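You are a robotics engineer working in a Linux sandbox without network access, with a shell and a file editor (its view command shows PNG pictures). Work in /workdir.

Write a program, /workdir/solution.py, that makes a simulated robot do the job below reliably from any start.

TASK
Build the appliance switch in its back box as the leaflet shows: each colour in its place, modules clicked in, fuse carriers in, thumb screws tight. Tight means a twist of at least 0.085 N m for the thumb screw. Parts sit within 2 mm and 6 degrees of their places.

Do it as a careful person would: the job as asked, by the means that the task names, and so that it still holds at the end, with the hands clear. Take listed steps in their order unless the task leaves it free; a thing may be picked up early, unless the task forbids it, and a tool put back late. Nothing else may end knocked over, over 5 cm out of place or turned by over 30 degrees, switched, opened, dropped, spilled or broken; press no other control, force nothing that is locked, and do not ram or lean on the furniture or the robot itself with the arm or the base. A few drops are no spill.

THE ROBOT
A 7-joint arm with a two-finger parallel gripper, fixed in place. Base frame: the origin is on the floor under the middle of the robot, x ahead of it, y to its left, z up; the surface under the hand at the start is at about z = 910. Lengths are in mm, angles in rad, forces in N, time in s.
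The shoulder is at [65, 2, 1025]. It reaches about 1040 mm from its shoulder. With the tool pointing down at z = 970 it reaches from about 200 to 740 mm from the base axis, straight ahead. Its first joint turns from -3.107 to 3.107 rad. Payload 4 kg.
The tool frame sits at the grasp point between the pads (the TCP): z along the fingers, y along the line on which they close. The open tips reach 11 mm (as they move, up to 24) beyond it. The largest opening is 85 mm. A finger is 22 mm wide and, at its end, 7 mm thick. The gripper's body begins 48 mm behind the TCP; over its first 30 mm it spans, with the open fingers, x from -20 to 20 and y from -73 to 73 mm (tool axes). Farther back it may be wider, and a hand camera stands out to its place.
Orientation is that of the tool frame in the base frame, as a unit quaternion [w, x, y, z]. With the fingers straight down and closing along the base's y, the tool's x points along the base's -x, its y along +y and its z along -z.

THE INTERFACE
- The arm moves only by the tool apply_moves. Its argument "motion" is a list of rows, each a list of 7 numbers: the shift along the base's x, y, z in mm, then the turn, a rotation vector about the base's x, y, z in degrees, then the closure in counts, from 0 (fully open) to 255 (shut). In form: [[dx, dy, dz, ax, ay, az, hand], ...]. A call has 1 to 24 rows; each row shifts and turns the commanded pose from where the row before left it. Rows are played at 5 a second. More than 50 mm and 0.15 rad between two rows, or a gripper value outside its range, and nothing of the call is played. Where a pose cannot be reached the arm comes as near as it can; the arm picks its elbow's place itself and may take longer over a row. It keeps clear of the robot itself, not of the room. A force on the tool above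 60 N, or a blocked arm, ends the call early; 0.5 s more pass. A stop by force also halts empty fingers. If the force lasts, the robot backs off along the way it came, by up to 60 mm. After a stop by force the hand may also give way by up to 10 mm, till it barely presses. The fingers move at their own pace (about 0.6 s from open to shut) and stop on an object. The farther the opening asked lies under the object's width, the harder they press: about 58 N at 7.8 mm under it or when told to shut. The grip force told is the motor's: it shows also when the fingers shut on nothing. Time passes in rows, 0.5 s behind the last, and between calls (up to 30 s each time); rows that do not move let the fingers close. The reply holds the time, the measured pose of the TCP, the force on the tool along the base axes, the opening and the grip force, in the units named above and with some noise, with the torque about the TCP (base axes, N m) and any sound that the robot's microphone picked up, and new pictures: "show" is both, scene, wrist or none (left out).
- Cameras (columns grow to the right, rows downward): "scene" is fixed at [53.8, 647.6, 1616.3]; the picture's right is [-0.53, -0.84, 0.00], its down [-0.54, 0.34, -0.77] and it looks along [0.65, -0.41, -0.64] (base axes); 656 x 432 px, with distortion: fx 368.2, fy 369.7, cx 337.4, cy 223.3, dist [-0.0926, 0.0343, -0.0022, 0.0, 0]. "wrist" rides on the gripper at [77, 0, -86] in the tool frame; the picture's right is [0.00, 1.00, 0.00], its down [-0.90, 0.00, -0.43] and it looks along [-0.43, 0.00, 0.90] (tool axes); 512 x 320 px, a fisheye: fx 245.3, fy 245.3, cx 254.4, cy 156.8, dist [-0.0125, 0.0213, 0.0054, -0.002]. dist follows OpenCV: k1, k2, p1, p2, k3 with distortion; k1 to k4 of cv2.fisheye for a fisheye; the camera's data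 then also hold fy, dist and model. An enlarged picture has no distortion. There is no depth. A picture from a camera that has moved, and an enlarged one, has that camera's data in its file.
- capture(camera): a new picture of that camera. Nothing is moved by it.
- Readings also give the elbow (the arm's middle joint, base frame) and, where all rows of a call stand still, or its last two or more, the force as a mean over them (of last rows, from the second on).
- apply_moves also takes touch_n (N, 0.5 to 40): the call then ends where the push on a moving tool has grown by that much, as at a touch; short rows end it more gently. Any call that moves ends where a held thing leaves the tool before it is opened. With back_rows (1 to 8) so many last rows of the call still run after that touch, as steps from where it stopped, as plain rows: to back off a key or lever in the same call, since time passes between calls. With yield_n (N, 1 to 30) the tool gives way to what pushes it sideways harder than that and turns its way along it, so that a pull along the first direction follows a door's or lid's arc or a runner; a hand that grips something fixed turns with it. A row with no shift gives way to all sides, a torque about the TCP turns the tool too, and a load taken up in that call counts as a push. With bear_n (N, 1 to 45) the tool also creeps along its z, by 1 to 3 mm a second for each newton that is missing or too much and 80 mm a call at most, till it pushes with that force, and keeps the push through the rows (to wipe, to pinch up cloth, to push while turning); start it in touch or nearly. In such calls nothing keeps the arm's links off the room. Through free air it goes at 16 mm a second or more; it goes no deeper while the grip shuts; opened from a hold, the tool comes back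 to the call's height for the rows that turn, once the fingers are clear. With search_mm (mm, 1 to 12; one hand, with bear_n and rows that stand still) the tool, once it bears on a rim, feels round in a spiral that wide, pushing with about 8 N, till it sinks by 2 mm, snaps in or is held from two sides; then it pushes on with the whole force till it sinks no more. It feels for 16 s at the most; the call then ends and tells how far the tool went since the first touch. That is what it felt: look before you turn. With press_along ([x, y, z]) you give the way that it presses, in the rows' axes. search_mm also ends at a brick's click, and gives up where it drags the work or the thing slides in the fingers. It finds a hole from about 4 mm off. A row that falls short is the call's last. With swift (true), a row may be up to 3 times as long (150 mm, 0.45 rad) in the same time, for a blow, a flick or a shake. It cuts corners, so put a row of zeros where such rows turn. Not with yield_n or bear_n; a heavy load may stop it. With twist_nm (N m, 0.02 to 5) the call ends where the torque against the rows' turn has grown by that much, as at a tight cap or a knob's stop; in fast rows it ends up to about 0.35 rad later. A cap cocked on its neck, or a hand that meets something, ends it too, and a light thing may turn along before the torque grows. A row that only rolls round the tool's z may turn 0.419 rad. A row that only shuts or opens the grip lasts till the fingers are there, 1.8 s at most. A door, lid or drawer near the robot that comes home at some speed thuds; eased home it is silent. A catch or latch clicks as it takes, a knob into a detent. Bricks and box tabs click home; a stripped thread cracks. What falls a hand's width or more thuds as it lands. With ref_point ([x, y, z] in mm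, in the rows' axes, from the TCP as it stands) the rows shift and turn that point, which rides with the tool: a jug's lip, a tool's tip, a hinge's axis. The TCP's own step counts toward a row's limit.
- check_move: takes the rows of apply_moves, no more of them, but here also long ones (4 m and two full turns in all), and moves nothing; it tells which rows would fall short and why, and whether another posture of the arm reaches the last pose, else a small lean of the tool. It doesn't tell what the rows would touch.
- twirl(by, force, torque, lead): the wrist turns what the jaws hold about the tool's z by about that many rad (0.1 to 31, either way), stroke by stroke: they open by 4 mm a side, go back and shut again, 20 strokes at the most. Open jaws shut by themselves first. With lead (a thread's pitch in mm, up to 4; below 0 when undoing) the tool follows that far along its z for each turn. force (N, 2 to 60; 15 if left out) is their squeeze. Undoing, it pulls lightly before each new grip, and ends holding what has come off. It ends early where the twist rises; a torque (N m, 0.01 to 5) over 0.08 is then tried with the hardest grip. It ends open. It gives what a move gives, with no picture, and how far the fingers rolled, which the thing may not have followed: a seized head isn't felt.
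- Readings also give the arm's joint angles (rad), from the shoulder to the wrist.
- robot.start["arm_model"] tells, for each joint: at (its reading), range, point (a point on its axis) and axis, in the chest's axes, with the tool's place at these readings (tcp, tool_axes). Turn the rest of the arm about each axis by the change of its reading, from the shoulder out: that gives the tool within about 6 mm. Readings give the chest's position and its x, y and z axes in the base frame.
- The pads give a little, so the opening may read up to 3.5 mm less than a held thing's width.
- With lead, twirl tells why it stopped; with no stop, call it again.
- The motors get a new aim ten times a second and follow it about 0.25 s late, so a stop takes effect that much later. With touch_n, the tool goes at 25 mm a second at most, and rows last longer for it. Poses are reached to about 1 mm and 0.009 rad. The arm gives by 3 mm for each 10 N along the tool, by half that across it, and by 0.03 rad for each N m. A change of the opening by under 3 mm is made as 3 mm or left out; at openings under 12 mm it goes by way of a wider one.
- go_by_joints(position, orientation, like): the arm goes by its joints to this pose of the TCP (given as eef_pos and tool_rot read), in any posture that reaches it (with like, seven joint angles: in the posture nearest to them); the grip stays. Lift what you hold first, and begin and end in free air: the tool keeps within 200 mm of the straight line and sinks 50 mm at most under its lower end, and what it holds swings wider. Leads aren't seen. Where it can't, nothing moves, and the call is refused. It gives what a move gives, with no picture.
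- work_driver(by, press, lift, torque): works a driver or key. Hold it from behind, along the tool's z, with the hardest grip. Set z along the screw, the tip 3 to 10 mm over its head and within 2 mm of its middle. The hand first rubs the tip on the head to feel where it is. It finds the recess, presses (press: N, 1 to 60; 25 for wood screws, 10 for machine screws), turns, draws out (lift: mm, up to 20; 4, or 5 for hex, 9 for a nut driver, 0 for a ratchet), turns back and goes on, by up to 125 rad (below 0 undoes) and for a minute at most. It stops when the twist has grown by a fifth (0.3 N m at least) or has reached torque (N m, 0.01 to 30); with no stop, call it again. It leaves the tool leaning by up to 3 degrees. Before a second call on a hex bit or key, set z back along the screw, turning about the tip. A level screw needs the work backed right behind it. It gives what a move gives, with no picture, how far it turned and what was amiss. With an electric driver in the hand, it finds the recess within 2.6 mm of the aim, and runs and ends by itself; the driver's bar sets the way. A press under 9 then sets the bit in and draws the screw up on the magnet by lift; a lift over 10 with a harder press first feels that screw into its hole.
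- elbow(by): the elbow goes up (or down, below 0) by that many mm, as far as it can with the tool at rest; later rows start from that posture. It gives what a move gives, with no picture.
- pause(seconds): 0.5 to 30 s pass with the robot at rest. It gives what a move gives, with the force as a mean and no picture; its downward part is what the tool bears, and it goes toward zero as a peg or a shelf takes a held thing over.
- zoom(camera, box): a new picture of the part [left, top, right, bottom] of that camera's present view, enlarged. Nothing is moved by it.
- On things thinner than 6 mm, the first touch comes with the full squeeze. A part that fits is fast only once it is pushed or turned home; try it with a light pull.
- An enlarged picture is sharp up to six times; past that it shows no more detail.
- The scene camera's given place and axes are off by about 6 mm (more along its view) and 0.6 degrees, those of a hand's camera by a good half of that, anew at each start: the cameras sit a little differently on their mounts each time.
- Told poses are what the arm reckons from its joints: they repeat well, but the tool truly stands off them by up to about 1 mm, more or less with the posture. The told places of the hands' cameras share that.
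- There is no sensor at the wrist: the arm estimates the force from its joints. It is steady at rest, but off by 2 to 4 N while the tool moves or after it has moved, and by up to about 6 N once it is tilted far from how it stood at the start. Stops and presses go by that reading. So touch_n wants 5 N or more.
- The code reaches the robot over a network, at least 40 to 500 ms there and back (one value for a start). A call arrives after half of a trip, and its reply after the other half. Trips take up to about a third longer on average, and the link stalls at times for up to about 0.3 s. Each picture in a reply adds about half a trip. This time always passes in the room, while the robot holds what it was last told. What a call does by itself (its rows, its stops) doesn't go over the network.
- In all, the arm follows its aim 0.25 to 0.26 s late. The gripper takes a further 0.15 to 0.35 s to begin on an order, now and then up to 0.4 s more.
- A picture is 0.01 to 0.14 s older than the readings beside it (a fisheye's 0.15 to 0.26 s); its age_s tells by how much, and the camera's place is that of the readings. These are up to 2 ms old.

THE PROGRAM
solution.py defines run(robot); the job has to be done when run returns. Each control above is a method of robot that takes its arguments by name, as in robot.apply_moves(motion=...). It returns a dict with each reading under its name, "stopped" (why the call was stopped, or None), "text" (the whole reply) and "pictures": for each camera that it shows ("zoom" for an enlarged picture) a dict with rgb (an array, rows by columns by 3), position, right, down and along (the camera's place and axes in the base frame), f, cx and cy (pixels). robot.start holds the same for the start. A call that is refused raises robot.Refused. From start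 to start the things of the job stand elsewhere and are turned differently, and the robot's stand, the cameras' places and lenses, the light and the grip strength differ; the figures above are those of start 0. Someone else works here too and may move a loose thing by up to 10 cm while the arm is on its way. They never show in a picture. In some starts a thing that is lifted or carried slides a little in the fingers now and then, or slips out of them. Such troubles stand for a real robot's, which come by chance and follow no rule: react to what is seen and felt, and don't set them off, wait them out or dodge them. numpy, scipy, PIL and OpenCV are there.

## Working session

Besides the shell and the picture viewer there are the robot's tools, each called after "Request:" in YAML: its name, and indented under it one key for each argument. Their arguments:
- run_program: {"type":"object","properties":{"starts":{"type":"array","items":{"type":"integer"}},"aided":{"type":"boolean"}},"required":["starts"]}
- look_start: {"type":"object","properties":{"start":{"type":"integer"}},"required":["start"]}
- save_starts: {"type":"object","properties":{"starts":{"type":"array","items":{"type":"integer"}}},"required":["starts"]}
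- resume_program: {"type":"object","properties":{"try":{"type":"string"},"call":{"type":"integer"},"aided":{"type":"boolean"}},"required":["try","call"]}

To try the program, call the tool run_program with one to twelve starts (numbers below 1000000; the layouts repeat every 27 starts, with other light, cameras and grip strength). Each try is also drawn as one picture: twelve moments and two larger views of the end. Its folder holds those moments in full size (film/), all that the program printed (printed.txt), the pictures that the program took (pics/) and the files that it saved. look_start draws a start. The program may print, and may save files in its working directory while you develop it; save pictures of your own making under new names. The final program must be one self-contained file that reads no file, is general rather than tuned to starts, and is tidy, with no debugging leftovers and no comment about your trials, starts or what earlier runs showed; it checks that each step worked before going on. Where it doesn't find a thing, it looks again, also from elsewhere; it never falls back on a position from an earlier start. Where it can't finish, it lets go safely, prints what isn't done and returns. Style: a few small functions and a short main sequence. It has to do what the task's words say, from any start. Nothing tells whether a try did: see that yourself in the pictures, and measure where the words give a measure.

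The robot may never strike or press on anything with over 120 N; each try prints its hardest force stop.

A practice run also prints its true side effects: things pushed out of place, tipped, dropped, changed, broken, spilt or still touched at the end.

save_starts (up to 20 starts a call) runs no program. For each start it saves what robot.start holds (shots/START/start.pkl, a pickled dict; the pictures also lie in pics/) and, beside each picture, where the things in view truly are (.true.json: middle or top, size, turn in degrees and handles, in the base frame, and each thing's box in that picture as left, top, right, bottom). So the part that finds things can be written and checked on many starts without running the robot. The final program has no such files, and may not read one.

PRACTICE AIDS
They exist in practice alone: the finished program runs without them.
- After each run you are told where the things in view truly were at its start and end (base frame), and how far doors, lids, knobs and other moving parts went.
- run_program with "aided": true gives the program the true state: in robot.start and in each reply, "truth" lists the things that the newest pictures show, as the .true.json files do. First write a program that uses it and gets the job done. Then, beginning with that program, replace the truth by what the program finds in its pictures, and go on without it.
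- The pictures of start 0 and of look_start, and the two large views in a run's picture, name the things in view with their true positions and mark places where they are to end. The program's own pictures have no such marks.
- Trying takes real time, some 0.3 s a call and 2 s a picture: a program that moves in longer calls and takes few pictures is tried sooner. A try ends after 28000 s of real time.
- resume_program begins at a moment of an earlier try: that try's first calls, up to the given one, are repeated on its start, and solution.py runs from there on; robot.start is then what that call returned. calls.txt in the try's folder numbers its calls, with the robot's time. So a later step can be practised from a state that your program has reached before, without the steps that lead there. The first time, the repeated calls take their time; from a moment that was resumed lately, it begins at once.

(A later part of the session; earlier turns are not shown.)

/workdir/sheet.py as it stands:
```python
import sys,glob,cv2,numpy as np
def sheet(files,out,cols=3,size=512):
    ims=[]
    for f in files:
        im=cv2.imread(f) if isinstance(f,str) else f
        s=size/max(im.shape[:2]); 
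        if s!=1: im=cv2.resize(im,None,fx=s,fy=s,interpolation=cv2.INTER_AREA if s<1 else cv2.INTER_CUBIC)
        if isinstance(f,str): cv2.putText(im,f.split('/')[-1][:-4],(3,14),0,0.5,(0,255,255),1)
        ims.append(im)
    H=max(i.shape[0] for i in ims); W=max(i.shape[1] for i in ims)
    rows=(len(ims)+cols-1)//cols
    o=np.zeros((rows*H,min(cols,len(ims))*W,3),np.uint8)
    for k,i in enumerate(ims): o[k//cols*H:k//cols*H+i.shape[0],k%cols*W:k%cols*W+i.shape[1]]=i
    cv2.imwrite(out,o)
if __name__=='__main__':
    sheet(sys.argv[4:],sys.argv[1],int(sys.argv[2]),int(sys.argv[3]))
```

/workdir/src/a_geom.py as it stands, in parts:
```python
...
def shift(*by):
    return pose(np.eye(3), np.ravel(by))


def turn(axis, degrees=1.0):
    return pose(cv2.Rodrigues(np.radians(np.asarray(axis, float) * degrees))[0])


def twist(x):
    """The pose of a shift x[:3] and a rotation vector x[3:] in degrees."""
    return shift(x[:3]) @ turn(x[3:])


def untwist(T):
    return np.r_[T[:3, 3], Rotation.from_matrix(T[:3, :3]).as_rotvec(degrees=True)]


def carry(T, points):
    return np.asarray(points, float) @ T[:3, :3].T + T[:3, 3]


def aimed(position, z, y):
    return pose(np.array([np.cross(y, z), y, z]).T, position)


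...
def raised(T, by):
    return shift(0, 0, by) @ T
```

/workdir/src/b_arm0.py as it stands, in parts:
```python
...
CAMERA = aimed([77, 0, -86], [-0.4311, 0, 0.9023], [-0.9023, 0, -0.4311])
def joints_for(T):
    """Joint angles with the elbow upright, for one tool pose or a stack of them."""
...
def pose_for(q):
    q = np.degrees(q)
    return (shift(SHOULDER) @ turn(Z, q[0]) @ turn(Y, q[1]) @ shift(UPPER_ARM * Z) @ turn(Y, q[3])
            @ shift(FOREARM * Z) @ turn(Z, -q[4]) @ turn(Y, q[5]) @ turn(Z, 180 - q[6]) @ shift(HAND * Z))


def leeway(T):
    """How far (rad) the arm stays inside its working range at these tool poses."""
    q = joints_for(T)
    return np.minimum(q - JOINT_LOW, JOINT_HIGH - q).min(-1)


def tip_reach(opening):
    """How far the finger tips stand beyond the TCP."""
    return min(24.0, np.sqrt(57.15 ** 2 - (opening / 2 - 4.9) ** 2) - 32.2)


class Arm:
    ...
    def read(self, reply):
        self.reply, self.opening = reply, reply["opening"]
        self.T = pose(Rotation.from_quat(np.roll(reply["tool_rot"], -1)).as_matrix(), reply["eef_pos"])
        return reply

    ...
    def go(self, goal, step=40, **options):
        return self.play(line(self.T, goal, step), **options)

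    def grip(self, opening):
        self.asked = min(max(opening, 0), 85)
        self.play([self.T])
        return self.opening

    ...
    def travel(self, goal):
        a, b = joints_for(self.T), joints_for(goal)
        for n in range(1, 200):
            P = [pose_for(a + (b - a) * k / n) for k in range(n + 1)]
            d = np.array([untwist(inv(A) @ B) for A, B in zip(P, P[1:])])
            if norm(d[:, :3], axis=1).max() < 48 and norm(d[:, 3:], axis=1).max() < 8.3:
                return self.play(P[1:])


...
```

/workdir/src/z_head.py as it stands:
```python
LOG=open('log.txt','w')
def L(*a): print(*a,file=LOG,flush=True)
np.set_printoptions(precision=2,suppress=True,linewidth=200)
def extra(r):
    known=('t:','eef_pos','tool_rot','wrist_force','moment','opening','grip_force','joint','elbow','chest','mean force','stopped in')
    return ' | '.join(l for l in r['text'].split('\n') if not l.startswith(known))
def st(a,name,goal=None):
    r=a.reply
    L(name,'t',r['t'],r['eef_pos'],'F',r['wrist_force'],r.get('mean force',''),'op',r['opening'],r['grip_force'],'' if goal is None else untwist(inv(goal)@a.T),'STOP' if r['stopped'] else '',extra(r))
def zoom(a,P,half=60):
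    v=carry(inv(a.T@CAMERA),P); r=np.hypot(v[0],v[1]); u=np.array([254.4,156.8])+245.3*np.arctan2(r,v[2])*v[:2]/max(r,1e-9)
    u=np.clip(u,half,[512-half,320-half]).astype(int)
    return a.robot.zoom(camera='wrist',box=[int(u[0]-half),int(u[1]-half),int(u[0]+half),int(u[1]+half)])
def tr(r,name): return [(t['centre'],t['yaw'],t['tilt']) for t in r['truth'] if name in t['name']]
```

View /workdir/start0/pics/000_scene.png

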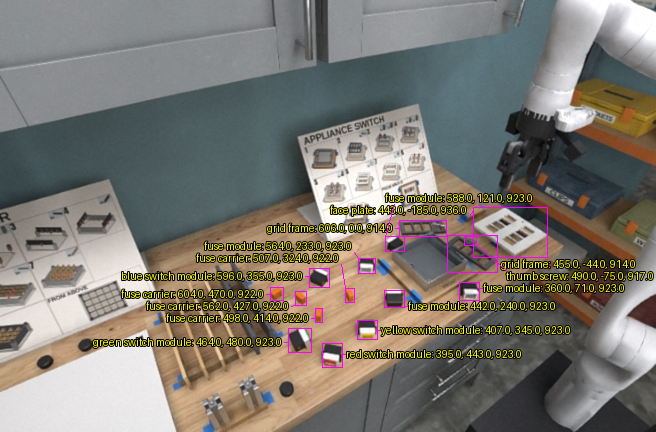

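```bash
cd /workdir; cat runs/008_start0/calls.txt | tail -60 | cut -c1-200; ls runs/008_start0 runs/008_start0/pics; cat runs/008_start0/log.txt | cut -c1-260
```

```text
92 147.2 s apply_moves
93 152.1 s apply_moves
94 152.8 s apply_moves
95 154.2 s apply_moves
96 155.1 s apply_moves
97 156.1 s apply_moves
98 159.0 s apply_moves
99 159.1 s zoom
100 160.7 s apply_moves
101 161.5 s apply_moves
102 162.6 s apply_moves
103 164.6 s apply_moves
104 167.7 s apply_moves
105 168.4 s apply_moves
106 169.2 s apply_moves
107 170.0 s apply_moves
108 170.7 s apply_moves
109 171.5 s apply_moves
110 173.7 s apply_moves
111 176.3 s apply_moves
112 177.6 s apply_moves
113 179.2 s apply_moves
114 180.9 s apply_moves
115 184.5 s apply_moves
116 184.6 s zoom
117 185.6 s apply_moves
118 186.3 s apply_moves
119 187.1 s apply_moves
120 188.0 s apply_moves
121 188.8 s apply_moves
122 189.5 s apply_moves
123 190.9 s apply_moves
124 192.1 s apply_moves
125 192.1 s zoom
126 194.9 s apply_moves
127 195.7 s apply_moves
128 197.2 s apply_moves
129 197.9 s apply_moves
130 198.7 s apply_moves
131 199.4 s apply_moves
132 199.5 s zoom
133 201.9 s apply_moves
134 202.0 s zoom
135 203.4 s apply_moves
136 204.3 s apply_moves
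137 204.4 s zoom
138 209.9 s apply_moves
139 210.9 s apply_moves
140 210.9 s zoom
141 212.0 s apply_moves
142 213.1 s apply_moves
143 214.3 s apply_moves
144 215.8 s apply_moves
145 215.8 s zoom
146 221.4 s apply_moves
147 223.2 s apply_moves
148 224.2 s apply_moves
149 224.9 s apply_moves
150 225.0 s zoom
151 225.1 s zoom
runs/008_start0:
calls.txt
film
film.png
log.txt
pics
printed.txt
solution.py

runs/008_start0/pics:
120_zoom.json
120_zoom.png
140_zoom.json
140_zoom.png
150_zoom.json
150_zoom.png
158_zoom.json
158_zoom.png
160_zoom.json
160_zoom.png
163_zoom.json
163_zoom.png
167_zoom.json
167_zoom.png
172_zoom.json
172_zoom.png
178_zoom.json
178_zoom.png
179_zoom.json
179_zoom.png
grip t 127.8 [444.6, 237.7, 941.3] F [0.4, 0.6, 0.2] [0.37, 0.68, 0.14] op 42.1 57.8 [ 0.17  0.58  0.05  0.01 -0.16 -0.14]  
grip t 146.1 [395.8, 350.8, 936.9] F [-1.1, 0.5, 1.5] [-0.89, 0.45, 1.26] op 42.1 58.0 [ 0.28 -0.8  -0.02 -0.25 -0.01 -0.27]  
[([360.0, 71.0, 923.0], -37.0, 84), ([564.0, 233.0, 923.0], -36.0, 84), ([588.0, 121.0, 923.0], -173.0, 86), ([405.0, 347.0, 928.0], 160.0, 0)]
grip t 162.6 [406.4, 345.1, 959.3] F [0.1, 0.2, 2.8] [0.24, 0.07, 2.66] op 32.0 58.4 [ 0.44  0.05 -0.44 -0.15 -0.21 -0.08]  
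touch t 173.7 [447.2, 56.2, 1002.2] F [0.7, -1.9, 2.5]  op 32.0 57.2 [  1.6    0.09 -14.91   0.07  -0.04   0.08] STOP 
bear t 176.3 [448.2, 55.8, 987.1] F [-5.1, -3.8, 34.4] [-3.27, -3.57, 24.46] op 32.0 57.9 [ 2.06 -0.95  0.19  0.4  -0.2   0.16]  heard: snap
relax t 177.6 [448.3, 55.9, 987.1] F [2.1, -2.7, 1.2] [0.52, -2.97, 8.12] op 32.0 57.9 [ 1.96 -1.05  0.19  0.31 -0.12  0.16]  
up t 180.9 [446.8, 57.6, 1046.8] F [0.5, -0.2, -0.4]  op 42.1 0.1   
down t 189.5 [411.8, -198.7, 959.6] F [0.7, 1.5, -0.6]  op 45.3 0.1 [-0.2  -0.3   0.12  0.34  0.11  0.34]  
grip t 190.9 [411.7, -199.1, 959.7] F [1.0, 1.5, -0.4] [0.8, 1.33, -0.17] op 33.1 58.6 [-0.3   0.1   0.02  0.11 -0.11  0.34]  
lifted t 192.1 [411.6, -199.6, 1030.9] F [1.7, 1.4, 0.3]  op 0.0 44.0  STOP 
[([444.0, -167.0, 940.0], -91.0, 1)]
over t 199.4 [446.7, 86.0, 1010.7] F [0.2, 0.7, -0.1]  op 0.0 44.5 [-0.3   0.2  -1.   -0.   -0.11  0.11]  
[([444.0, -167.0, 939.0], -91.0, 2)]
touch t 201.9 [446.9, 86.3, 1001.9] F [0.1, 0.4, 0.8]  op 0.0 44.1 [ -0.13  -0.12 -12.2   -0.34   0.23  -0.46] STOP 
[([444.0, -167.0, 939.0], -91.0, 2)]
open t 203.4 [446.5, 86.5, 1001.6] F [0.4, 0.0, -0.7] [0.26, 0.21, -0.19] op 42.1 0.1   
[([444.0, -167.0, 939.0], -91.0, 2)] [([448.0, 86.0, 958.0], -90.0, 0)] [([360.0, 71.0, 923.0], -37.0, 84), ([564.0, 233.0, 923.0], -36.0, 84), ([588.0, 121.0, 923.0], -173.0, 86), ([448.0, 58.0, 956.0], 90.0, 0)]
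[ 0. -0.  1.]
[([490.0, -75.0, 917.0], -84.0, 89)]
down t 213.1 [456.0, -78.3, 943.1] F [-0.8, 0.3, 2.2]  op 26.0 0.1 [-2.09  0.87 -8.7   0.27 -0.37  0.18] STOP 
grip t 214.3 [454.4, -79.1, 942.1] F [-0.6, -0.9, 2.5] [-0.75, -0.34, 2.45] op 0.0 45.5 [-0.19  0.27 -9.19 -0.11 -0.13  0.22]  
[([490.0, -67.0, 917.0], 93.0, 90)]
[ 478.3   40.   970.    -0.    -0.  -100. ]
over t 224.9 [474.1, 15.0, 1027.1] F [-0.5, 0.2, 0.2]  op 0.0 45.5 [-0.34 -0.06 -0.01 -0.04 -0.17  0.33]  
[([490.0, -67.0, 917.0], 93.0, 90)]
```

```bash
cd /workdir; cat >> src/z_head.py <<'EOF'
def settle(a,G):
    for k in range(4):
        e=G[:3,3]-a.T[:3,3]
        if norm(e[:2])<.3: break
        a.go(a.T@twist(.7*untwist(inv(a.T)@G)))
EOF
cat > src/z_exp.py <<'EOF'
def run(robot):
    a=Arm(robot); B=shift(478.3,100.3,910)@turn(Z,-90)
    P=shift(443,-185,932)@turn(Z,-90); g=aimed([14,-31,1.5+tip_reach(33.4)],-Z,X)
    if leeway(P@g)<leeway(P@g@turn(Z,180)): g=g@turn(Z,180)
    a.asked=44; a.travel(raised(P@g,70)); a.go(raised(P@g,10)); a.go(P@g); settle(a,P@g); st(a,'down',P@g); a.grip(0); st(a,'grip',P@g); g=inv(P)@a.T
    for k in range(4):
        a.go(raised(a.T,4),step=2); a.read(robot.pause(seconds=.5)); st(a,'lift',P@g); r=zoom(a,carry(a.T@inv(g),[0,0,0]),159); L(tr(r,'plate'))
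    robot.zoom(camera='scene',box=[450,180,570,280])
    a.go(raised(a.T,54),step=15); st(a,'lifted'); r=zoom(a,carry(a.T@inv(g),[0,0,0]),159); L(tr(r,'plate'))
    D=B@shift(0,0,52); a.travel(raised(D@g,45)); a.go(raised(D@g,20)); settle(a,raised(D@g,20)); st(a,'over',raised(D@g,20)); r=zoom(a,carry(D,[0,0,20]),159); L(tr(r,'plate'))
    a.go(raised(D@g,0),step=1.5,touch_n=5); st(a,'touch',D@g); r=zoom(a,carry(D,[0,0,20]),159); L(tr(r,'plate'))
    a.grip(42); st(a,'open'); a.go(raised(a.T,70)); r=zoom(a,carry(D,[0,0,10]),130); L(tr(r,'plate'),tr(r,'yellow'),tr(r,'fuse mod'))
EOF
cat src/a_geom.py src/b_arm0.py src/z_head.py src/z_exp.py > solution.py
```

```text
(no output)
```

Request:
resume_program:
  try: "008_start0"
  call: 114
  aided: true

```text
start 0: the program ran to its end; ended at 214 s after 35 calls; force stops 0; side effects: none; picture: runs/009_start0/film.png
truly, at the start (base frame, mm): grid frame middle [455.0, -44.0, 914.0], turned 7.0 degrees; grid frame middle [606.0, 0.0, 914.0], turned -119.0 degrees; fuse carrier middle [507.0, 324.0, 922.0], turned -101.0 degrees; fuse carrier middle [562.0, 427.0, 922.0], turned -71.0 degrees; fuse carrier middle [498.0, 414.0, 922.0], turned 50.0 degrees; fuse carrier middle [604.0, 470.0, 922.0], turned 12.0 degrees; face plate middle [443.0, -185.0, 936.0], turned -90.0 degrees; red switch module middle [395.0, 443.0, 923.0], turned -43.0 degrees; fuse module middle [360.0, 71.0, 923.0], turned -37.0 degrees; blue switch module middle [596.0, 355.0, 923.0], turned 116.0 degrees; fuse module middle [564.0, 233.0, 923.0], turned -36.0 degrees; green switch module middle [464.0, 480.0, 923.0], turned 85.0 degrees; fuse module middle [588.0, 121.0, 923.0], turned -173.0 degrees; yellow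 switch module middle [407.0, 345.0, 923.0], turned -31.0 degrees; fuse module middle [442.0, 240.0, 923.0], turned 148.0 degrees; thumb screw middle [490.0, -75.0, 917.0], turned -83.0 degrees
truly, at the end (base frame, mm): grid frame middle [448.0, 100.0, 956.0], turned -90.0 degrees; grid frame middle [606.0, 0.0, 914.0], turned -119.0 degrees; fuse carrier middle [507.0, 324.0, 922.0], turned -101.0 degrees; fuse carrier middle [562.0, 427.0, 922.0], turned -71.0 degrees; fuse carrier middle [498.0, 414.0, 922.0], turned 50.0 degrees; fuse carrier middle [604.0, 470.0, 922.0], turned 12.0 degrees; face plate middle [478.0, 99.0, 964.0], turned -90.0 degrees; red switch module middle [395.0, 443.0, 923.0], turned -43.0 degrees; fuse module middle [360.0, 71.0, 923.0], turned -37.0 degrees; blue switch module middle [596.0, 355.0, 923.0], turned 116.0 degrees; fuse module middle [564.0, 233.0, 923.0], turned -36.0 degrees; green switch module middle [464.0, 480.0, 923.0], turned 85.0 degrees; fuse module middle [588.0, 121.0, 923.0], turned -173.0 degrees; yellow switch module middle [448.0, 86.0, 958.0], turned -90.0 degrees; fuse module middle [448.0, 58.0, 956.0], turned 90.0 degrees; thumb screw middle [490.0, -75.0, 917.0], turned -84.0 degrees
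```

```bash
cd /workdir; cut -c1-260 runs/009_start0/log.txt; python3 sheet.py v/a.png 3 512 $(ls runs/009_start0/pics/*.png | tail -9)
```

```text
down t 189.3 [411.8, -200.1, 957.0] F [0.4, 0.7, -0.5]  op 45.3 0.1 [-0.2   1.1   0.22  0.34 -0.23  0.11]  
grip t 190.6 [412.2, -200.1, 958.5] F [-0.1, 0.2, 4.0] [0.45, 0.07, 1.29] op 33.1 57.5 [ 0.2   1.1  -1.28  0.   -0.11  0.11]  
lift t 192.6 [411.5, -199.8, 960.4] F [0.8, 0.2, -1.3] [0.75, 0.17, -1.49] op 33.1 58.2 [-0.7  -0.3  -1.9  -0.   -0.11 -0.  ]  
[([442.0, -185.0, 938.0], -90.0, 0)]
lift t 195.1 [411.6, -199.8, 965.1] F [-0.1, -0.7, -1.5] [0.02, -0.5, -1.54] op 33.1 57.9 [-0.61 -0.3  -6.6  -0.   -0.11 -0.  ]  
[([443.0, -185.0, 943.0], -90.0, 0)]
lift t 197.2 [411.6, -199.5, 969.4] F [0.3, -0.9, -1.5] [0.3, -0.59, -1.6] op 33.1 57.7 [ -0.62  -0.6  -10.9   -0.    -0.11  -0.  ]  
[([443.0, -185.0, 947.0], -90.0, 0)]
lift t 199.3 [411.6, -199.4, 973.0] F [0.5, 0.2, -1.2] [0.47, 0.06, -0.96] op 33.1 57.9 [ -0.63  -0.7  -14.5   -0.    -0.11  -0.  ]  
[([443.0, -185.0, 951.0], -90.0, 0)]
lifted t 201.0 [411.8, -199.8, 1027.8] F [0.7, -0.1, -2.3]  op 33.1 57.7   
[([443.0, -185.0, 1006.0], -90.0, 0)]
over t 208.3 [447.3, 85.4, 1008.7] F [0.4, -0.1, -0.8]  op 33.1 57.7 [-0.2  -0.2  -0.2   0.23  0.57 -0.  ]  
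[([478.0, 100.0, 987.0], -90.0, 1)]
touch t 211.3 [447.3, 85.4, 997.1] F [0.1, 0.7, 1.3]  op 33.1 57.5 [-0.22 -0.2  -8.6  -0.34  0.23  0.  ] STOP 
[([478.0, 99.0, 975.0], -90.0, 0)]
open t 212.5 [447.4, 85.2, 997.1] F [0.1, 0.0, 0.2] [0.25, 0.38, 0.37] op 42.1 0.0   
[([478.0, 99.0, 964.0], -90.0, 0)] [([448.0, 86.0, 958.0], -90.0, 0)] [([360.0, 71.0, 923.0], -37.0, 84), ([564.0, 233.0, 923.0], -36.0, 84), ([588.0, 121.0, 923.0], -173.0, 86), ([448.0, 58.0, 956.0], 90.0, 0)]
```

View /workdir/v/a.png

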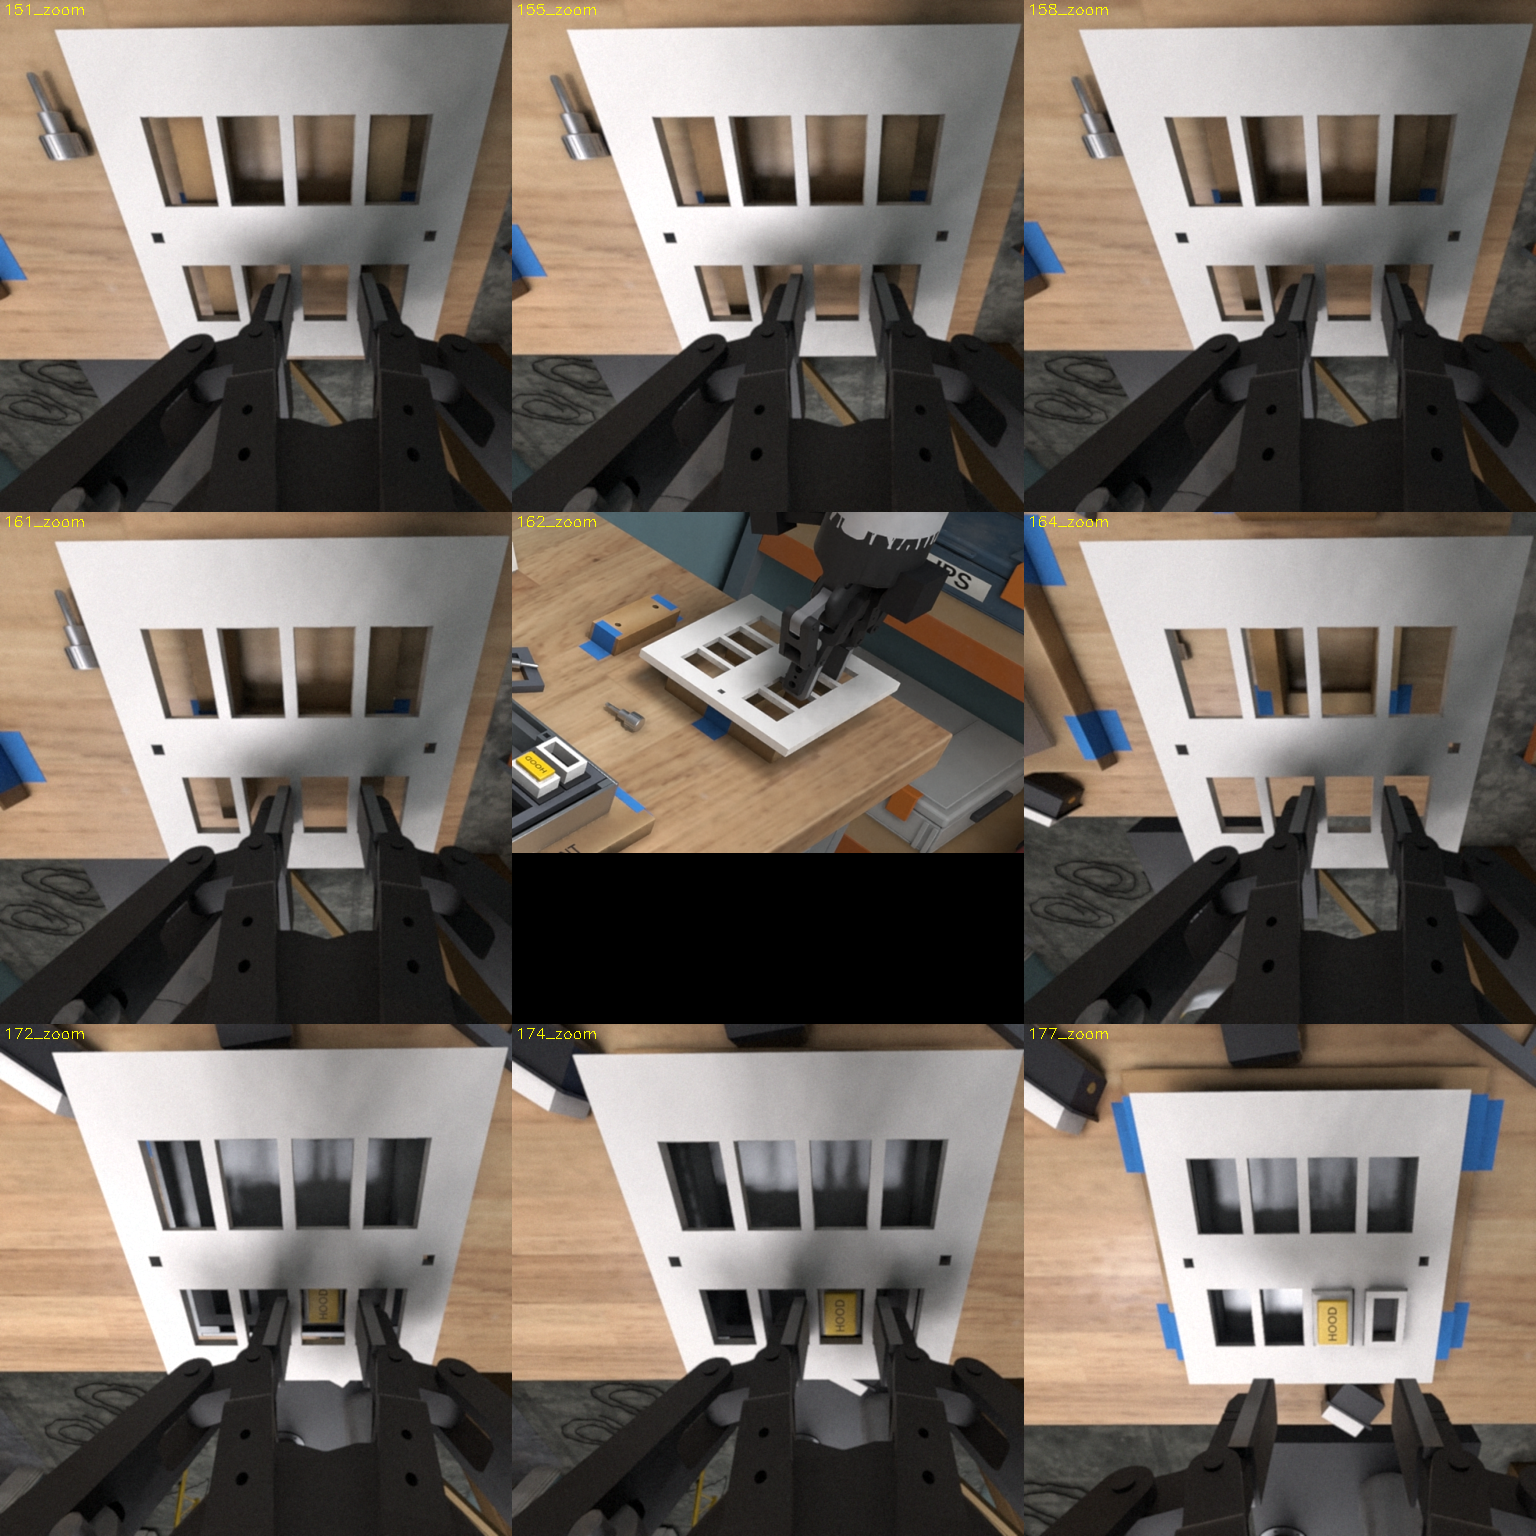

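```bash
cd /workdir; tail -3 runs/009_start0/calls.txt; cat > src/z_exp.py <<'EOF'
def run(robot):
    a=Arm(robot); B=shift(478.3,100.0,910)@turn(Z,-90)
    u=np.array([np.cos(np.radians(6)),np.sin(np.radians(6)),0]); S=aimed(np.array([490,-75,917])+17.5*u,-u,np.cross(Z,u)); L(S[:3,0])
    up=np.sign(S[2,0]); z=-np.array([up,0,1])/2**.5
    g=max((aimed(np.array([up*2,0,22])+z*(0-tip_reach(14)),z,s*Y) for s in (1,-1)),key=lambda g:leeway(S@g))
    a.asked=26; a.travel(raised(S@g@shift(0,0,-50),40)); a.go(S@g@shift(0,0,-50)); r=zoom(a,carry(S,[0,0,18]),50); L(tr(r,'screw')); a.go(S@g@shift(0,0,-8)); a.go(S@g,step=2,touch_n=5); st(a,'down',S@g); a.grip(0); st(a,'grip',S@g); g=inv(S)@a.T
    a.go(raised(a.T,80),step=15); r=zoom(a,carry(a.T@inv(g),[0,0,18]),60); L(tr(r,'screw'))
    H=max((B@shift(60.3,0,58)@turn(Z,y) for y in range(0,360,10)),key=lambda H:leeway(H@g)); L(untwist(H))
    a.travel(raised(H@g,50)); a.go(raised(H@g,3)); settle(a,raised(H@g,3)); st(a,'over',raised(H@g,3)); r=zoom(a,carry(H,[0,0,15]),60); L(tr(r,'screw'))
    robot.zoom(camera='scene',box=[400,215,480,275])
    a.go(raised(H@g,-13),step=1.5,touch_n=5); st(a,'touch',H@g); r=zoom(a,carry(H,[0,0,15]),60); L(tr(r,'screw'))
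EOF
cat src/a_geom.py src/b_arm0.py src/z_head.py src/z_exp.py > solution.py
```

```text
147 212.5 s apply_moves
148 213.6 s apply_moves
149 213.7 s zoom
```

Request:
resume_program:
  try: "009_start0"
  call: 149
  aided: true

```text
start 0: the program ran to its end; ended at 235 s after 16 calls; force stops 1, the hardest at 69 N; side effects: grid screw is still touched; picture: runs/010_start0/film.png
truly, at the start (base frame, mm): grid frame middle [455.0, -44.0, 914.0], turned 7.0 degrees; grid frame middle [606.0, 0.0, 914.0], turned -119.0 degrees; fuse carrier middle [507.0, 324.0, 922.0], turned -101.0 degrees; fuse carrier middle [562.0, 427.0, 922.0], turned -71.0 degrees; fuse carrier middle [498.0, 414.0, 922.0], turned 50.0 degrees; fuse carrier middle [604.0, 470.0, 922.0], turned 12.0 degrees; face plate middle [443.0, -185.0, 936.0], turned -90.0 degrees; red switch module middle [395.0, 443.0, 923.0], turned -43.0 degrees; fuse module middle [360.0, 71.0, 923.0], turned -37.0 degrees; blue switch module middle [596.0, 355.0, 923.0], turned 116.0 degrees; fuse module middle [564.0, 233.0, 923.0], turned -36.0 degrees; green switch module middle [464.0, 480.0, 923.0], turned 85.0 degrees; fuse module middle [588.0, 121.0, 923.0], turned -173.0 degrees; yellow switch module middle [407.0, 345.0, 923.0], turned -31.0 degrees; fuse module middle [442.0, 240.0, 923.0], turned 148.0 degrees; thumb screw middle [490.0, -75.0, 917.0], turned -83.0 degrees
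truly, at the end (base frame, mm): grid frame middle [447.0, 100.0, 956.0], turned -90.0 degrees; grid frame middle [606.0, 0.0, 914.0], turned -119.0 degrees; fuse carrier middle [507.0, 324.0, 922.0], turned -101.0 degrees; fuse carrier middle [562.0, 427.0, 922.0], turned -71.0 degrees; fuse carrier middle [498.0, 414.0, 922.0], turned 50.0 degrees; fuse carrier middle [604.0, 470.0, 922.0], turned 12.0 degrees; face plate middle [477.0, 99.0, 964.0], turned -90.0 degrees; red switch module middle [395.0, 443.0, 923.0], turned -43.0 degrees; fuse module middle [360.0, 71.0, 923.0], turned -37.0 degrees; blue switch module middle [596.0, 355.0, 923.0], turned 116.0 degrees; fuse module middle [564.0, 233.0, 923.0], turned -36.0 degrees; green switch module middle [464.0, 480.0, 923.0], turned 85.0 degrees; fuse module middle [588.0, 121.0, 923.0], turned -173.0 degrees; yellow switch module middle [447.0, 86.0, 959.0], turned -89.0 degrees; fuse module middle [447.0, 58.0, 956.0], turned 90.0 degrees; thumb screw middle [475.0, 47.0, 986.0], turned 124.0 degrees
```

```bash
cd /workdir; cut -c1-360 runs/010_start0/log.txt; python3 sheet.py v/a.png 3 512 $(ls runs/010_start0/pics/*.png | tail -5)
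```

```text
[ 0. -0.  1.]
[([490.0, -75.0, 917.0], -84.0, 89)]
down t 222.8 [468.9, -77.0, 936.0] F [-1.8, 0.3, 1.6]  op 26.0 0.0 [-0.22  0.22  0.18 -0.17  0.03 -0.13]  
grip t 224.1 [468.9, -77.1, 936.1] F [-1.0, -0.2, 1.7] [-1.4, -0.19, 1.5] op 14.0 58.1 [-0.28  0.12  0.1   0.05 -0.47 -0.24]  
[([490.0, -76.0, 997.0], -83.0, 89)]
[478.3  39.7 968.    0.    0.  110. ]
over t 232.8 [471.9, 57.6, 1009.8] F [-0.7, -0.2, 0.5]  op 13.6 58.1 [ 0.13 -0.22 -0.    0.04 -0.14 -0.15]  stops so far: 1, the hardest at 69 N
[([475.0, 47.0, 989.0], 124.0, 10)]
touch t 234.7 [471.4, 58.1, 1006.5] F [-0.5, 0.3, 1.3]  op 13.6 57.9 [-0.54  0.07 -0.24  0.16  0.13  0.08] STOP stops so far: 1, the hardest at 69 N
[([475.0, 47.0, 986.0], 124.0, 10)]
```

View /workdir/v/a.png

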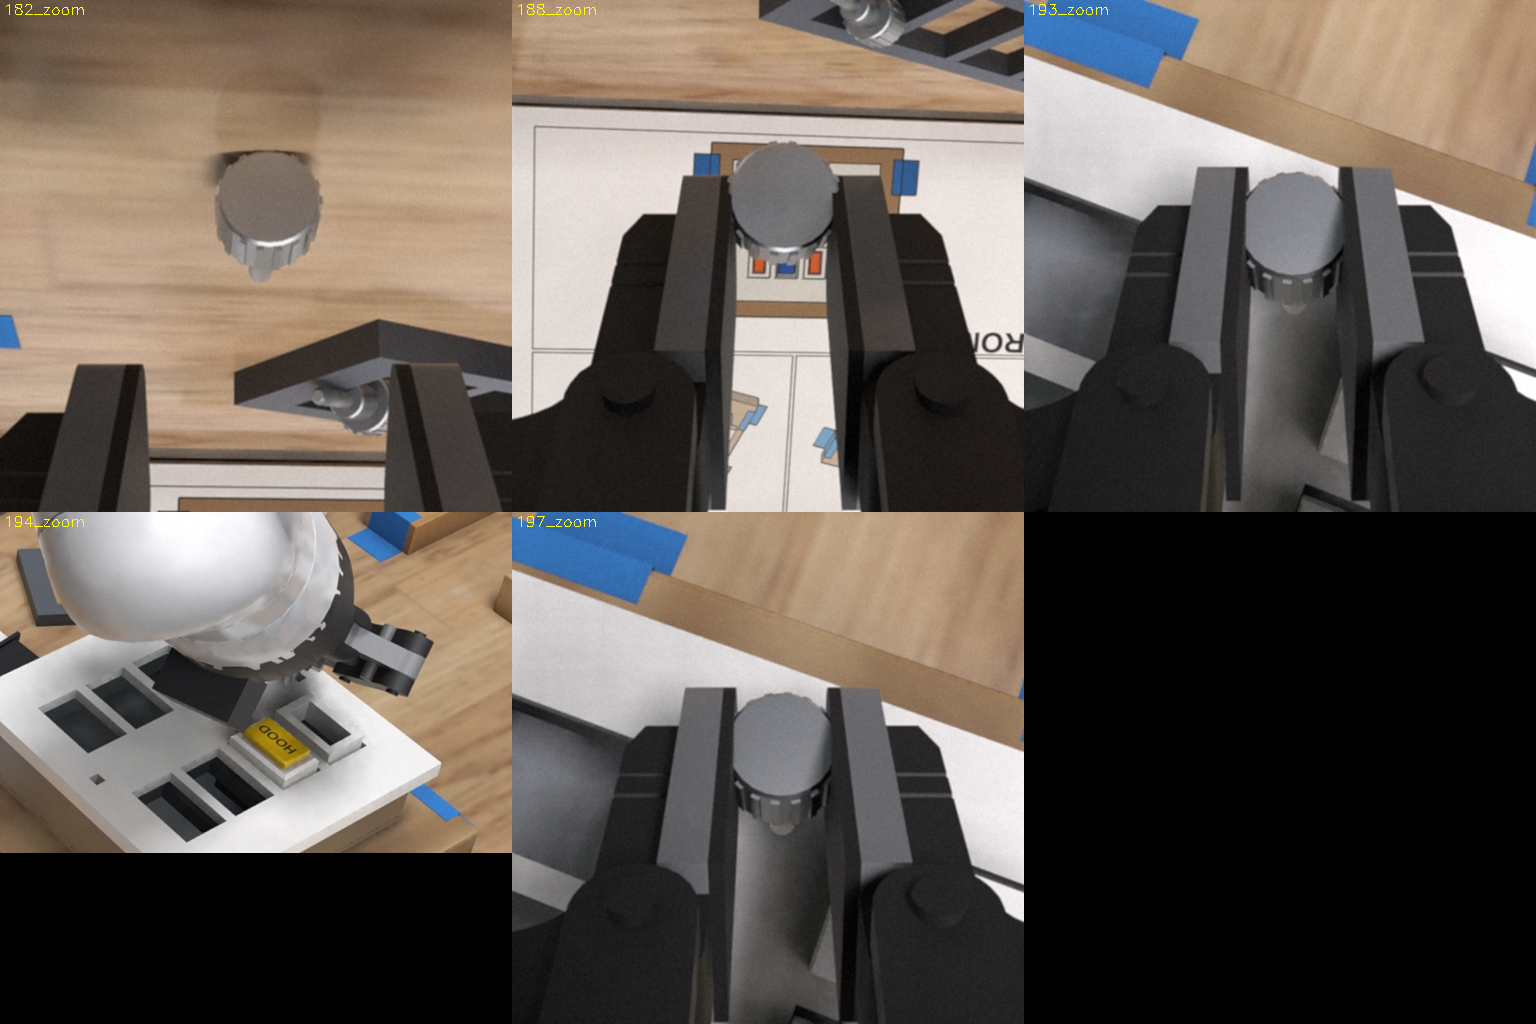

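```bash
cd /workdir; cat src/a_geom.py src/b_arm0.py > /tmp/t.py; cat >> /tmp/t.py <<'EOF'
np.set_printoptions(precision=1,suppress=True,linewidth=200)
B=shift(478.3,100.0,910)@turn(Z,-90)
u=np.array([np.cos(np.radians(6)),np.sin(np.radians(6)),0]); S=aimed(np.array([490,-75,917])+17.5*u,-u,np.cross(Z,u))
up=np.sign(S[2,0]); z=-np.array([up,0,1])/2**.5
g=max((aimed(np.array([up*2,0,22])+z*(0-tip_reach(14)),z,s*Y) for s in (1,-1)),key=lambda g:leeway(S@g))
H=max((B@shift(60.3,0,58)@turn(Z,y) for y in range(0,360,10)),key=lambda H:leeway(H@g))
a=joints_for(raised(S@g,80)); b=joints_for(raised(H@g,50)); print(a,b)
for t in np.linspace(0,1,11): T=pose_for(a+(b-a)*t); print(T[:3,3], T[:3,2], carry(T,[77,0,-86]))
EOF
python3 /tmp/t.py
```

```text
[-0.5 -0.  -0.   2.3 -1.2  0.4 -1.5] [-0.5  0.4 -0.   1.7 -0.7  1.4  2.1]
[ 468.6  -77.2 1016. ] [ 0.7  0.1 -0.7] [ 354.   -89.3 1022.3]
[ 485.1  -58.9 1024.3] [ 0.7  0.2 -0.7] [ 381.4 -108.9 1032.5]
[ 497.3  -41.5 1031.4] [ 0.7  0.3 -0.7] [ 416.2 -122.  1047.4]
[ 505.4  -25.5 1037.4] [ 0.6  0.3 -0.7] [ 454.2 -124.9 1066.2]
[ 509.7  -11.3 1042.3] [ 0.6  0.4 -0.7] [ 490.3 -115.8 1087.2]
[ 510.5    0.8 1046.2] [ 0.5  0.5 -0.7] [ 518.9  -95.8 1108.8]
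[ 508.1   10.4 1049.2] [ 0.5  0.5 -0.7] [ 535.8  -68.3 1129. ]
[ 502.9   17.4 1051.6] [ 0.4  0.6 -0.7] [ 538.7  -38.2 1146.2]
[ 495.4   21.5 1053.5] [ 0.3  0.6 -0.7] [ 527.5  -11.2 1159.5]
[ 486.    22.7 1055.2] [ 0.2  0.7 -0.7] [ 504.5    7.7 1168.1]
[ 475.   21. 1057.] [ 0.1  0.7 -0.7] [ 473.9   14.8 1172.2]
```

```bash
cd /workdir; tail -18 runs/010_start0/calls.txt; ls runs/010_start0/film; cat >> /tmp/t.py <<'EOF'
H=shift(478.3,39.7,968)@turn(Z,110)
a=joints_for(raised(S@g,80)); b=joints_for(raised(H@g,50)); print(a,b)
for t in np.linspace(0,1,11): T=pose_for(a+(b-a)*t); print(T[:3,3], T[:3,2], carry(T,[77,0,-86]))
EOF
python3 /tmp/t.py | tail -12
```

```text
148 213.6 s apply_moves
149 213.7 s zoom
150 219.1 s apply_moves
151 220.2 s apply_moves
152 220.2 s zoom
153 221.2 s apply_moves
154 222.8 s apply_moves
155 224.1 s apply_moves
156 225.9 s apply_moves
157 225.9 s zoom
158 228.5 s apply_moves
159 231.1 s apply_moves
160 232.0 s apply_moves
161 232.8 s apply_moves
162 232.8 s zoom
163 232.9 s zoom
164 234.7 s apply_moves
165 234.7 s zoom
00_179s.png
01_189s.png
02_189s.png
03_199s.png
04_199s.png
05_211s.png
06_211s.png
07_223s.png
08_223s.png
09_235s.png
10_235s.png
11_235s.png
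[-0.5 -0.  -0.   2.3 -1.2  0.4 -1.5] [ 0.7  0.4  0.   1.7  0.7  1.4 -2.1]
[ 468.6  -77.2 1016. ] [ 0.7  0.1 -0.7] [ 354.   -89.3 1022.3]
[ 473.1  -14.5 1008.5] [ 0.6  0.2 -0.8] [ 366.3  -56.3 1022.5]
[460.8  37.5 996.3] [ 0.5  0.3 -0.8] [ 369.5  -28.8 1021.1]
[438.2  73.4 982. ] [ 0.3  0.4 -0.9] [ 367.8   -9.8 1020. ]
[413.   91.2 968.6] [ 0.2  0.3 -0.9] [ 366.1   -0.  1021.5]
[392.8  92.3 959.2] [ 0.   0.2 -1. ] [ 368.8    2.5 1027.7]
[383.5  81.4 957. ] [-0.1  0.  -1. ] [ 378.9    1.9 1040.6]
[388.4  65.2 964.5] [-0.1 -0.2 -1. ] [ 396.9    3.2 1061.4]
[407.4  51.4 983.3] [-0.  -0.4 -0.9] [ 421.    11.5 1090.7]
[ 437.2   47.1 1014.3] [ 0.1 -0.5 -0.8] [ 447.1   30.9 1128.1]
[ 471.8   57.5 1057. ] [ 0.2 -0.7 -0.7] [ 469.6   63.5 1172.2]
```

View /workdir/runs/010_start0/film.png

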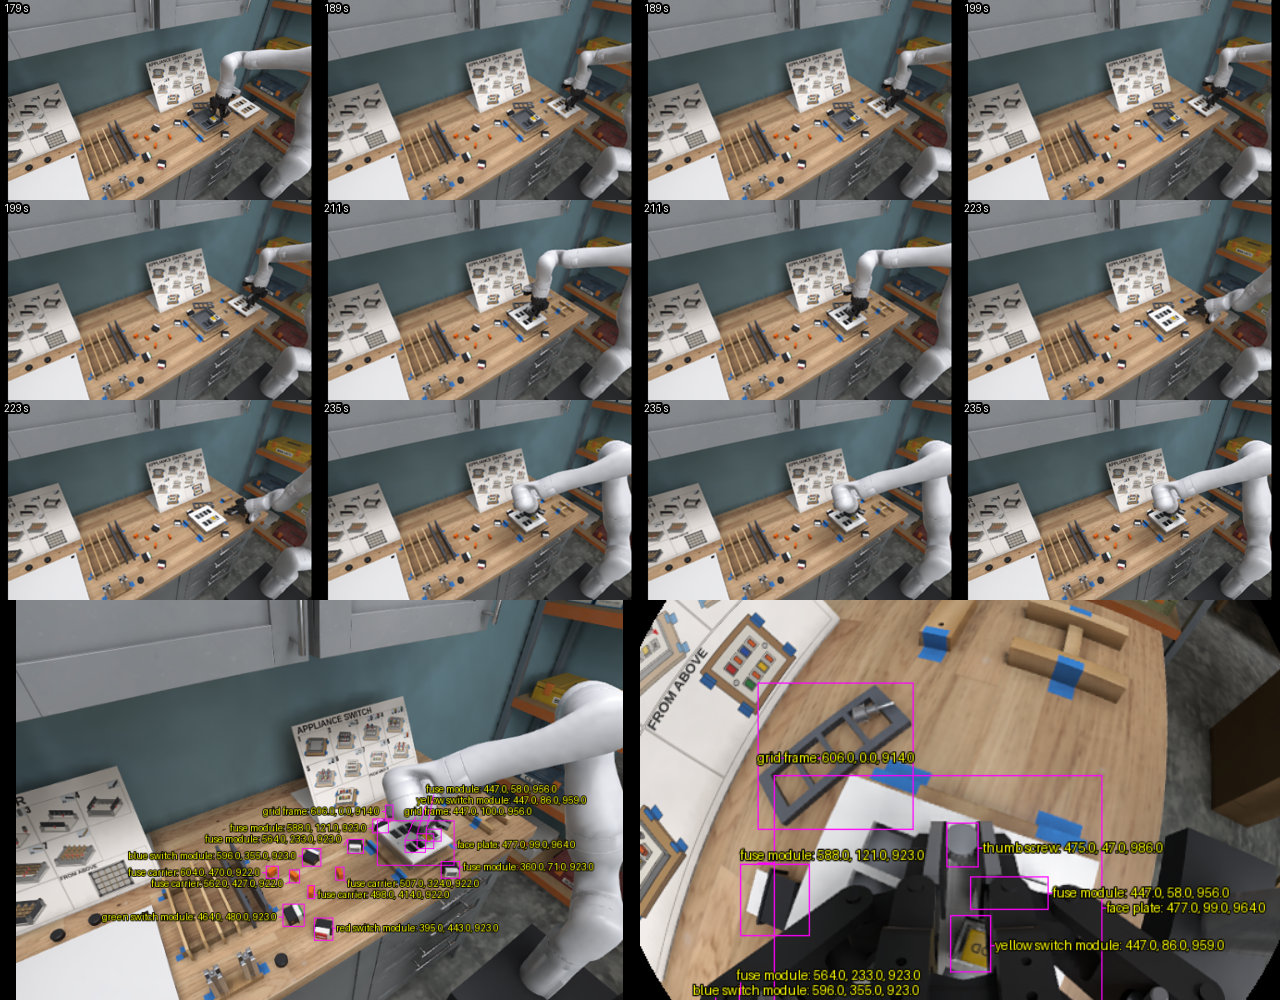

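```bash
cd /workdir; python3 - <<'EOF'
s=open('src/b_arm0.py').read()
s=s.replace("""            P = [pose_for(a + (b - a) * k / n) for k in range(n + 1)]
""","""            P = [pose_for(a + (b - a) * k / n) for k in range(n + 1)]
            for k, T in enumerate(P):
                T[:3, 3] = self.T[:3, 3] + (goal[:3, 3] - self.T[:3, 3]) * k / n
""")
open('src/b_arm0.py','w').write(s)
EOF
cat > src/z_exp.py <<'EOF'
def run(robot):
    a=Arm(robot); B=shift(478.3,100.0,910)@turn(Z,-90)
    u=np.array([np.cos(np.radians(6)),np.sin(np.radians(6)),0]); S=aimed(np.array([490,-75,917])+17.5*u,-u,np.cross(Z,u)); L(S[:3,0])
    up=np.sign(S[2,0]); z=-np.array([up,0,1])/2**.5
    g=min((aimed(np.array([up*2,0,22])+z*(0-tip_reach(14)),z,s*Y) for s in (1,-1)),key=lambda g:-(S@g@CAMERA)[2,3])
    L(joints_for(S@g))
    a.asked=26; a.travel(raised(S@g@shift(0,0,-50),40)); a.go(S@g@shift(0,0,-50)); r=zoom(a,carry(S,[0,0,18]),50); L(tr(r,'screw')); a.go(S@g@shift(0,0,-8)); a.go(S@g,step=2,touch_n=5); st(a,'down',S@g); a.grip(0); st(a,'grip',S@g); g=inv(S)@a.T
    a.go(raised(a.T,100),step=15); r=zoom(a,carry(a.T@inv(g),[0,0,18]),60); L(tr(r,'screw'))
    H=max((B@shift(60.3,0,58)@turn(Z,y) for y in range(0,360,10)),key=lambda H:leeway(H@g)); L(untwist(H),joints_for(H@g))
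    a.travel(raised(H@g,60)); a.go(raised(H@g,3)); settle(a,raised(H@g,3)); st(a,'over',raised(H@g,3)); r=zoom(a,carry(H,[0,0,15]),60); L(tr(r,'screw'))
    robot.zoom(camera='scene',box=[400,215,480,275])
    a.go(raised(H@g,-13),step=1.5,touch_n=5); st(a,'touch',H@g); r=zoom(a,carry(H,[0,0,15]),60); L(tr(r,'screw'))
EOF
cat src/a_geom.py src/b_arm0.py src/z_head.py src/z_exp.py > solution.py
```

```text
(no output)
```

Request:
resume_program:
  try: "009_start0"
  call: 149
  aided: true

```text
start 0: the program ran to its end; ended at 233 s after 14 calls; force stops 0; side effects: grid screw is still touched; picture: runs/011_start0/film.png
truly, at the start (base frame, mm): grid frame middle [455.0, -44.0, 914.0], turned 7.0 degrees; grid frame middle [606.0, 0.0, 914.0], turned -119.0 degrees; fuse carrier middle [507.0, 324.0, 922.0], turned -101.0 degrees; fuse carrier middle [562.0, 427.0, 922.0], turned -71.0 degrees; fuse carrier middle [498.0, 414.0, 922.0], turned 50.0 degrees; fuse carrier middle [604.0, 470.0, 922.0], turned 12.0 degrees; face plate middle [443.0, -185.0, 936.0], turned -90.0 degrees; red switch module middle [395.0, 443.0, 923.0], turned -43.0 degrees; fuse module middle [360.0, 71.0, 923.0], turned -37.0 degrees; blue switch module middle [596.0, 355.0, 923.0], turned 116.0 degrees; fuse module middle [564.0, 233.0, 923.0], turned -36.0 degrees; green switch module middle [464.0, 480.0, 923.0], turned 85.0 degrees; fuse module middle [588.0, 121.0, 923.0], turned -173.0 degrees; yellow switch module middle [407.0, 345.0, 923.0], turned -31.0 degrees; fuse module middle [442.0, 240.0, 923.0], turned 148.0 degrees; thumb screw middle [490.0, -75.0, 917.0], turned -83.0 degrees
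truly, at the end (base frame, mm): grid frame middle [448.0, 100.0, 956.0], turned -90.0 degrees; grid frame middle [606.0, 0.0, 914.0], turned -119.0 degrees; fuse carrier middle [507.0, 324.0, 922.0], turned -101.0 degrees; fuse carrier middle [562.0, 427.0, 922.0], turned -71.0 degrees; fuse carrier middle [498.0, 414.0, 922.0], turned 50.0 degrees; fuse carrier middle [604.0, 470.0, 922.0], turned 12.0 degrees; face plate middle [478.0, 99.0, 964.0], turned -90.0 degrees; red switch module middle [395.0, 443.0, 923.0], turned -43.0 degrees; fuse module middle [360.0, 71.0, 923.0], turned -37.0 degrees; blue switch module middle [596.0, 355.0, 923.0], turned 116.0 degrees; fuse module middle [564.0, 233.0, 923.0], turned -36.0 degrees; green switch module middle [464.0, 480.0, 923.0], turned 85.0 degrees; fuse module middle [588.0, 121.0, 923.0], turned -173.0 degrees; yellow switch module middle [448.0, 86.0, 958.0], turned -90.0 degrees; fuse module middle [448.0, 58.0, 956.0], turned 90.0 degrees; thumb screw middle [478.0, 39.0, 975.0], turned 80.0 degrees
```

```bash
cd /workdir; d=$(ls -d runs/*_start0 | tail -1); echo $d; cut -c1-360 $d/log.txt; python3 sheet.py v/a.png 3 512 $(ls $d/pics/*.png | tail -5)
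```

```text
runs/011_start0
[ 0. -0.  1.]
[-0.48  0.19 -0.    2.5  -2.09  0.47  2.58]
[([490.0, -75.0, 917.0], -84.0, 89)]
down t 220.4 [468.1, -77.4, 936.6] F [-1.4, -0.7, 3.1]  op 26.0 0.1 [ 0.05  0.1  -0.84  0.18 -0.14 -0.13]  
grip t 221.7 [468.1, -77.6, 936.8] F [-1.5, -0.3, 4.0] [-1.57, -0.37, 3.29] op 14.0 57.4 [ 0.18  0.3  -1.   -0.23  0.11 -0.06]  
[([491.0, -76.0, 1016.0], -82.0, 89)]
[478.3  39.7 968.    0.    0.  110. ] [0.66 0.42 0.   1.77 0.76 1.33 0.92]
over t 230.3 [471.6, 58.5, 1010.4] F [0.0, 1.3, 1.9]  op 14.0 58.0 [ 0.22 -0.16 -0.    0.01 -0.14  0.14]  
[([479.0, 40.0, 988.0], 80.0, 2)]
touch t 233.2 [471.2, 57.9, 997.5] F [-1.2, -0.1, 2.5]  op 14.0 58.1 [ 6.9  -0.77  7.31  0.01 -0.14  0.14] STOP 
[([478.0, 39.0, 975.0], 80.0, 0)]
```

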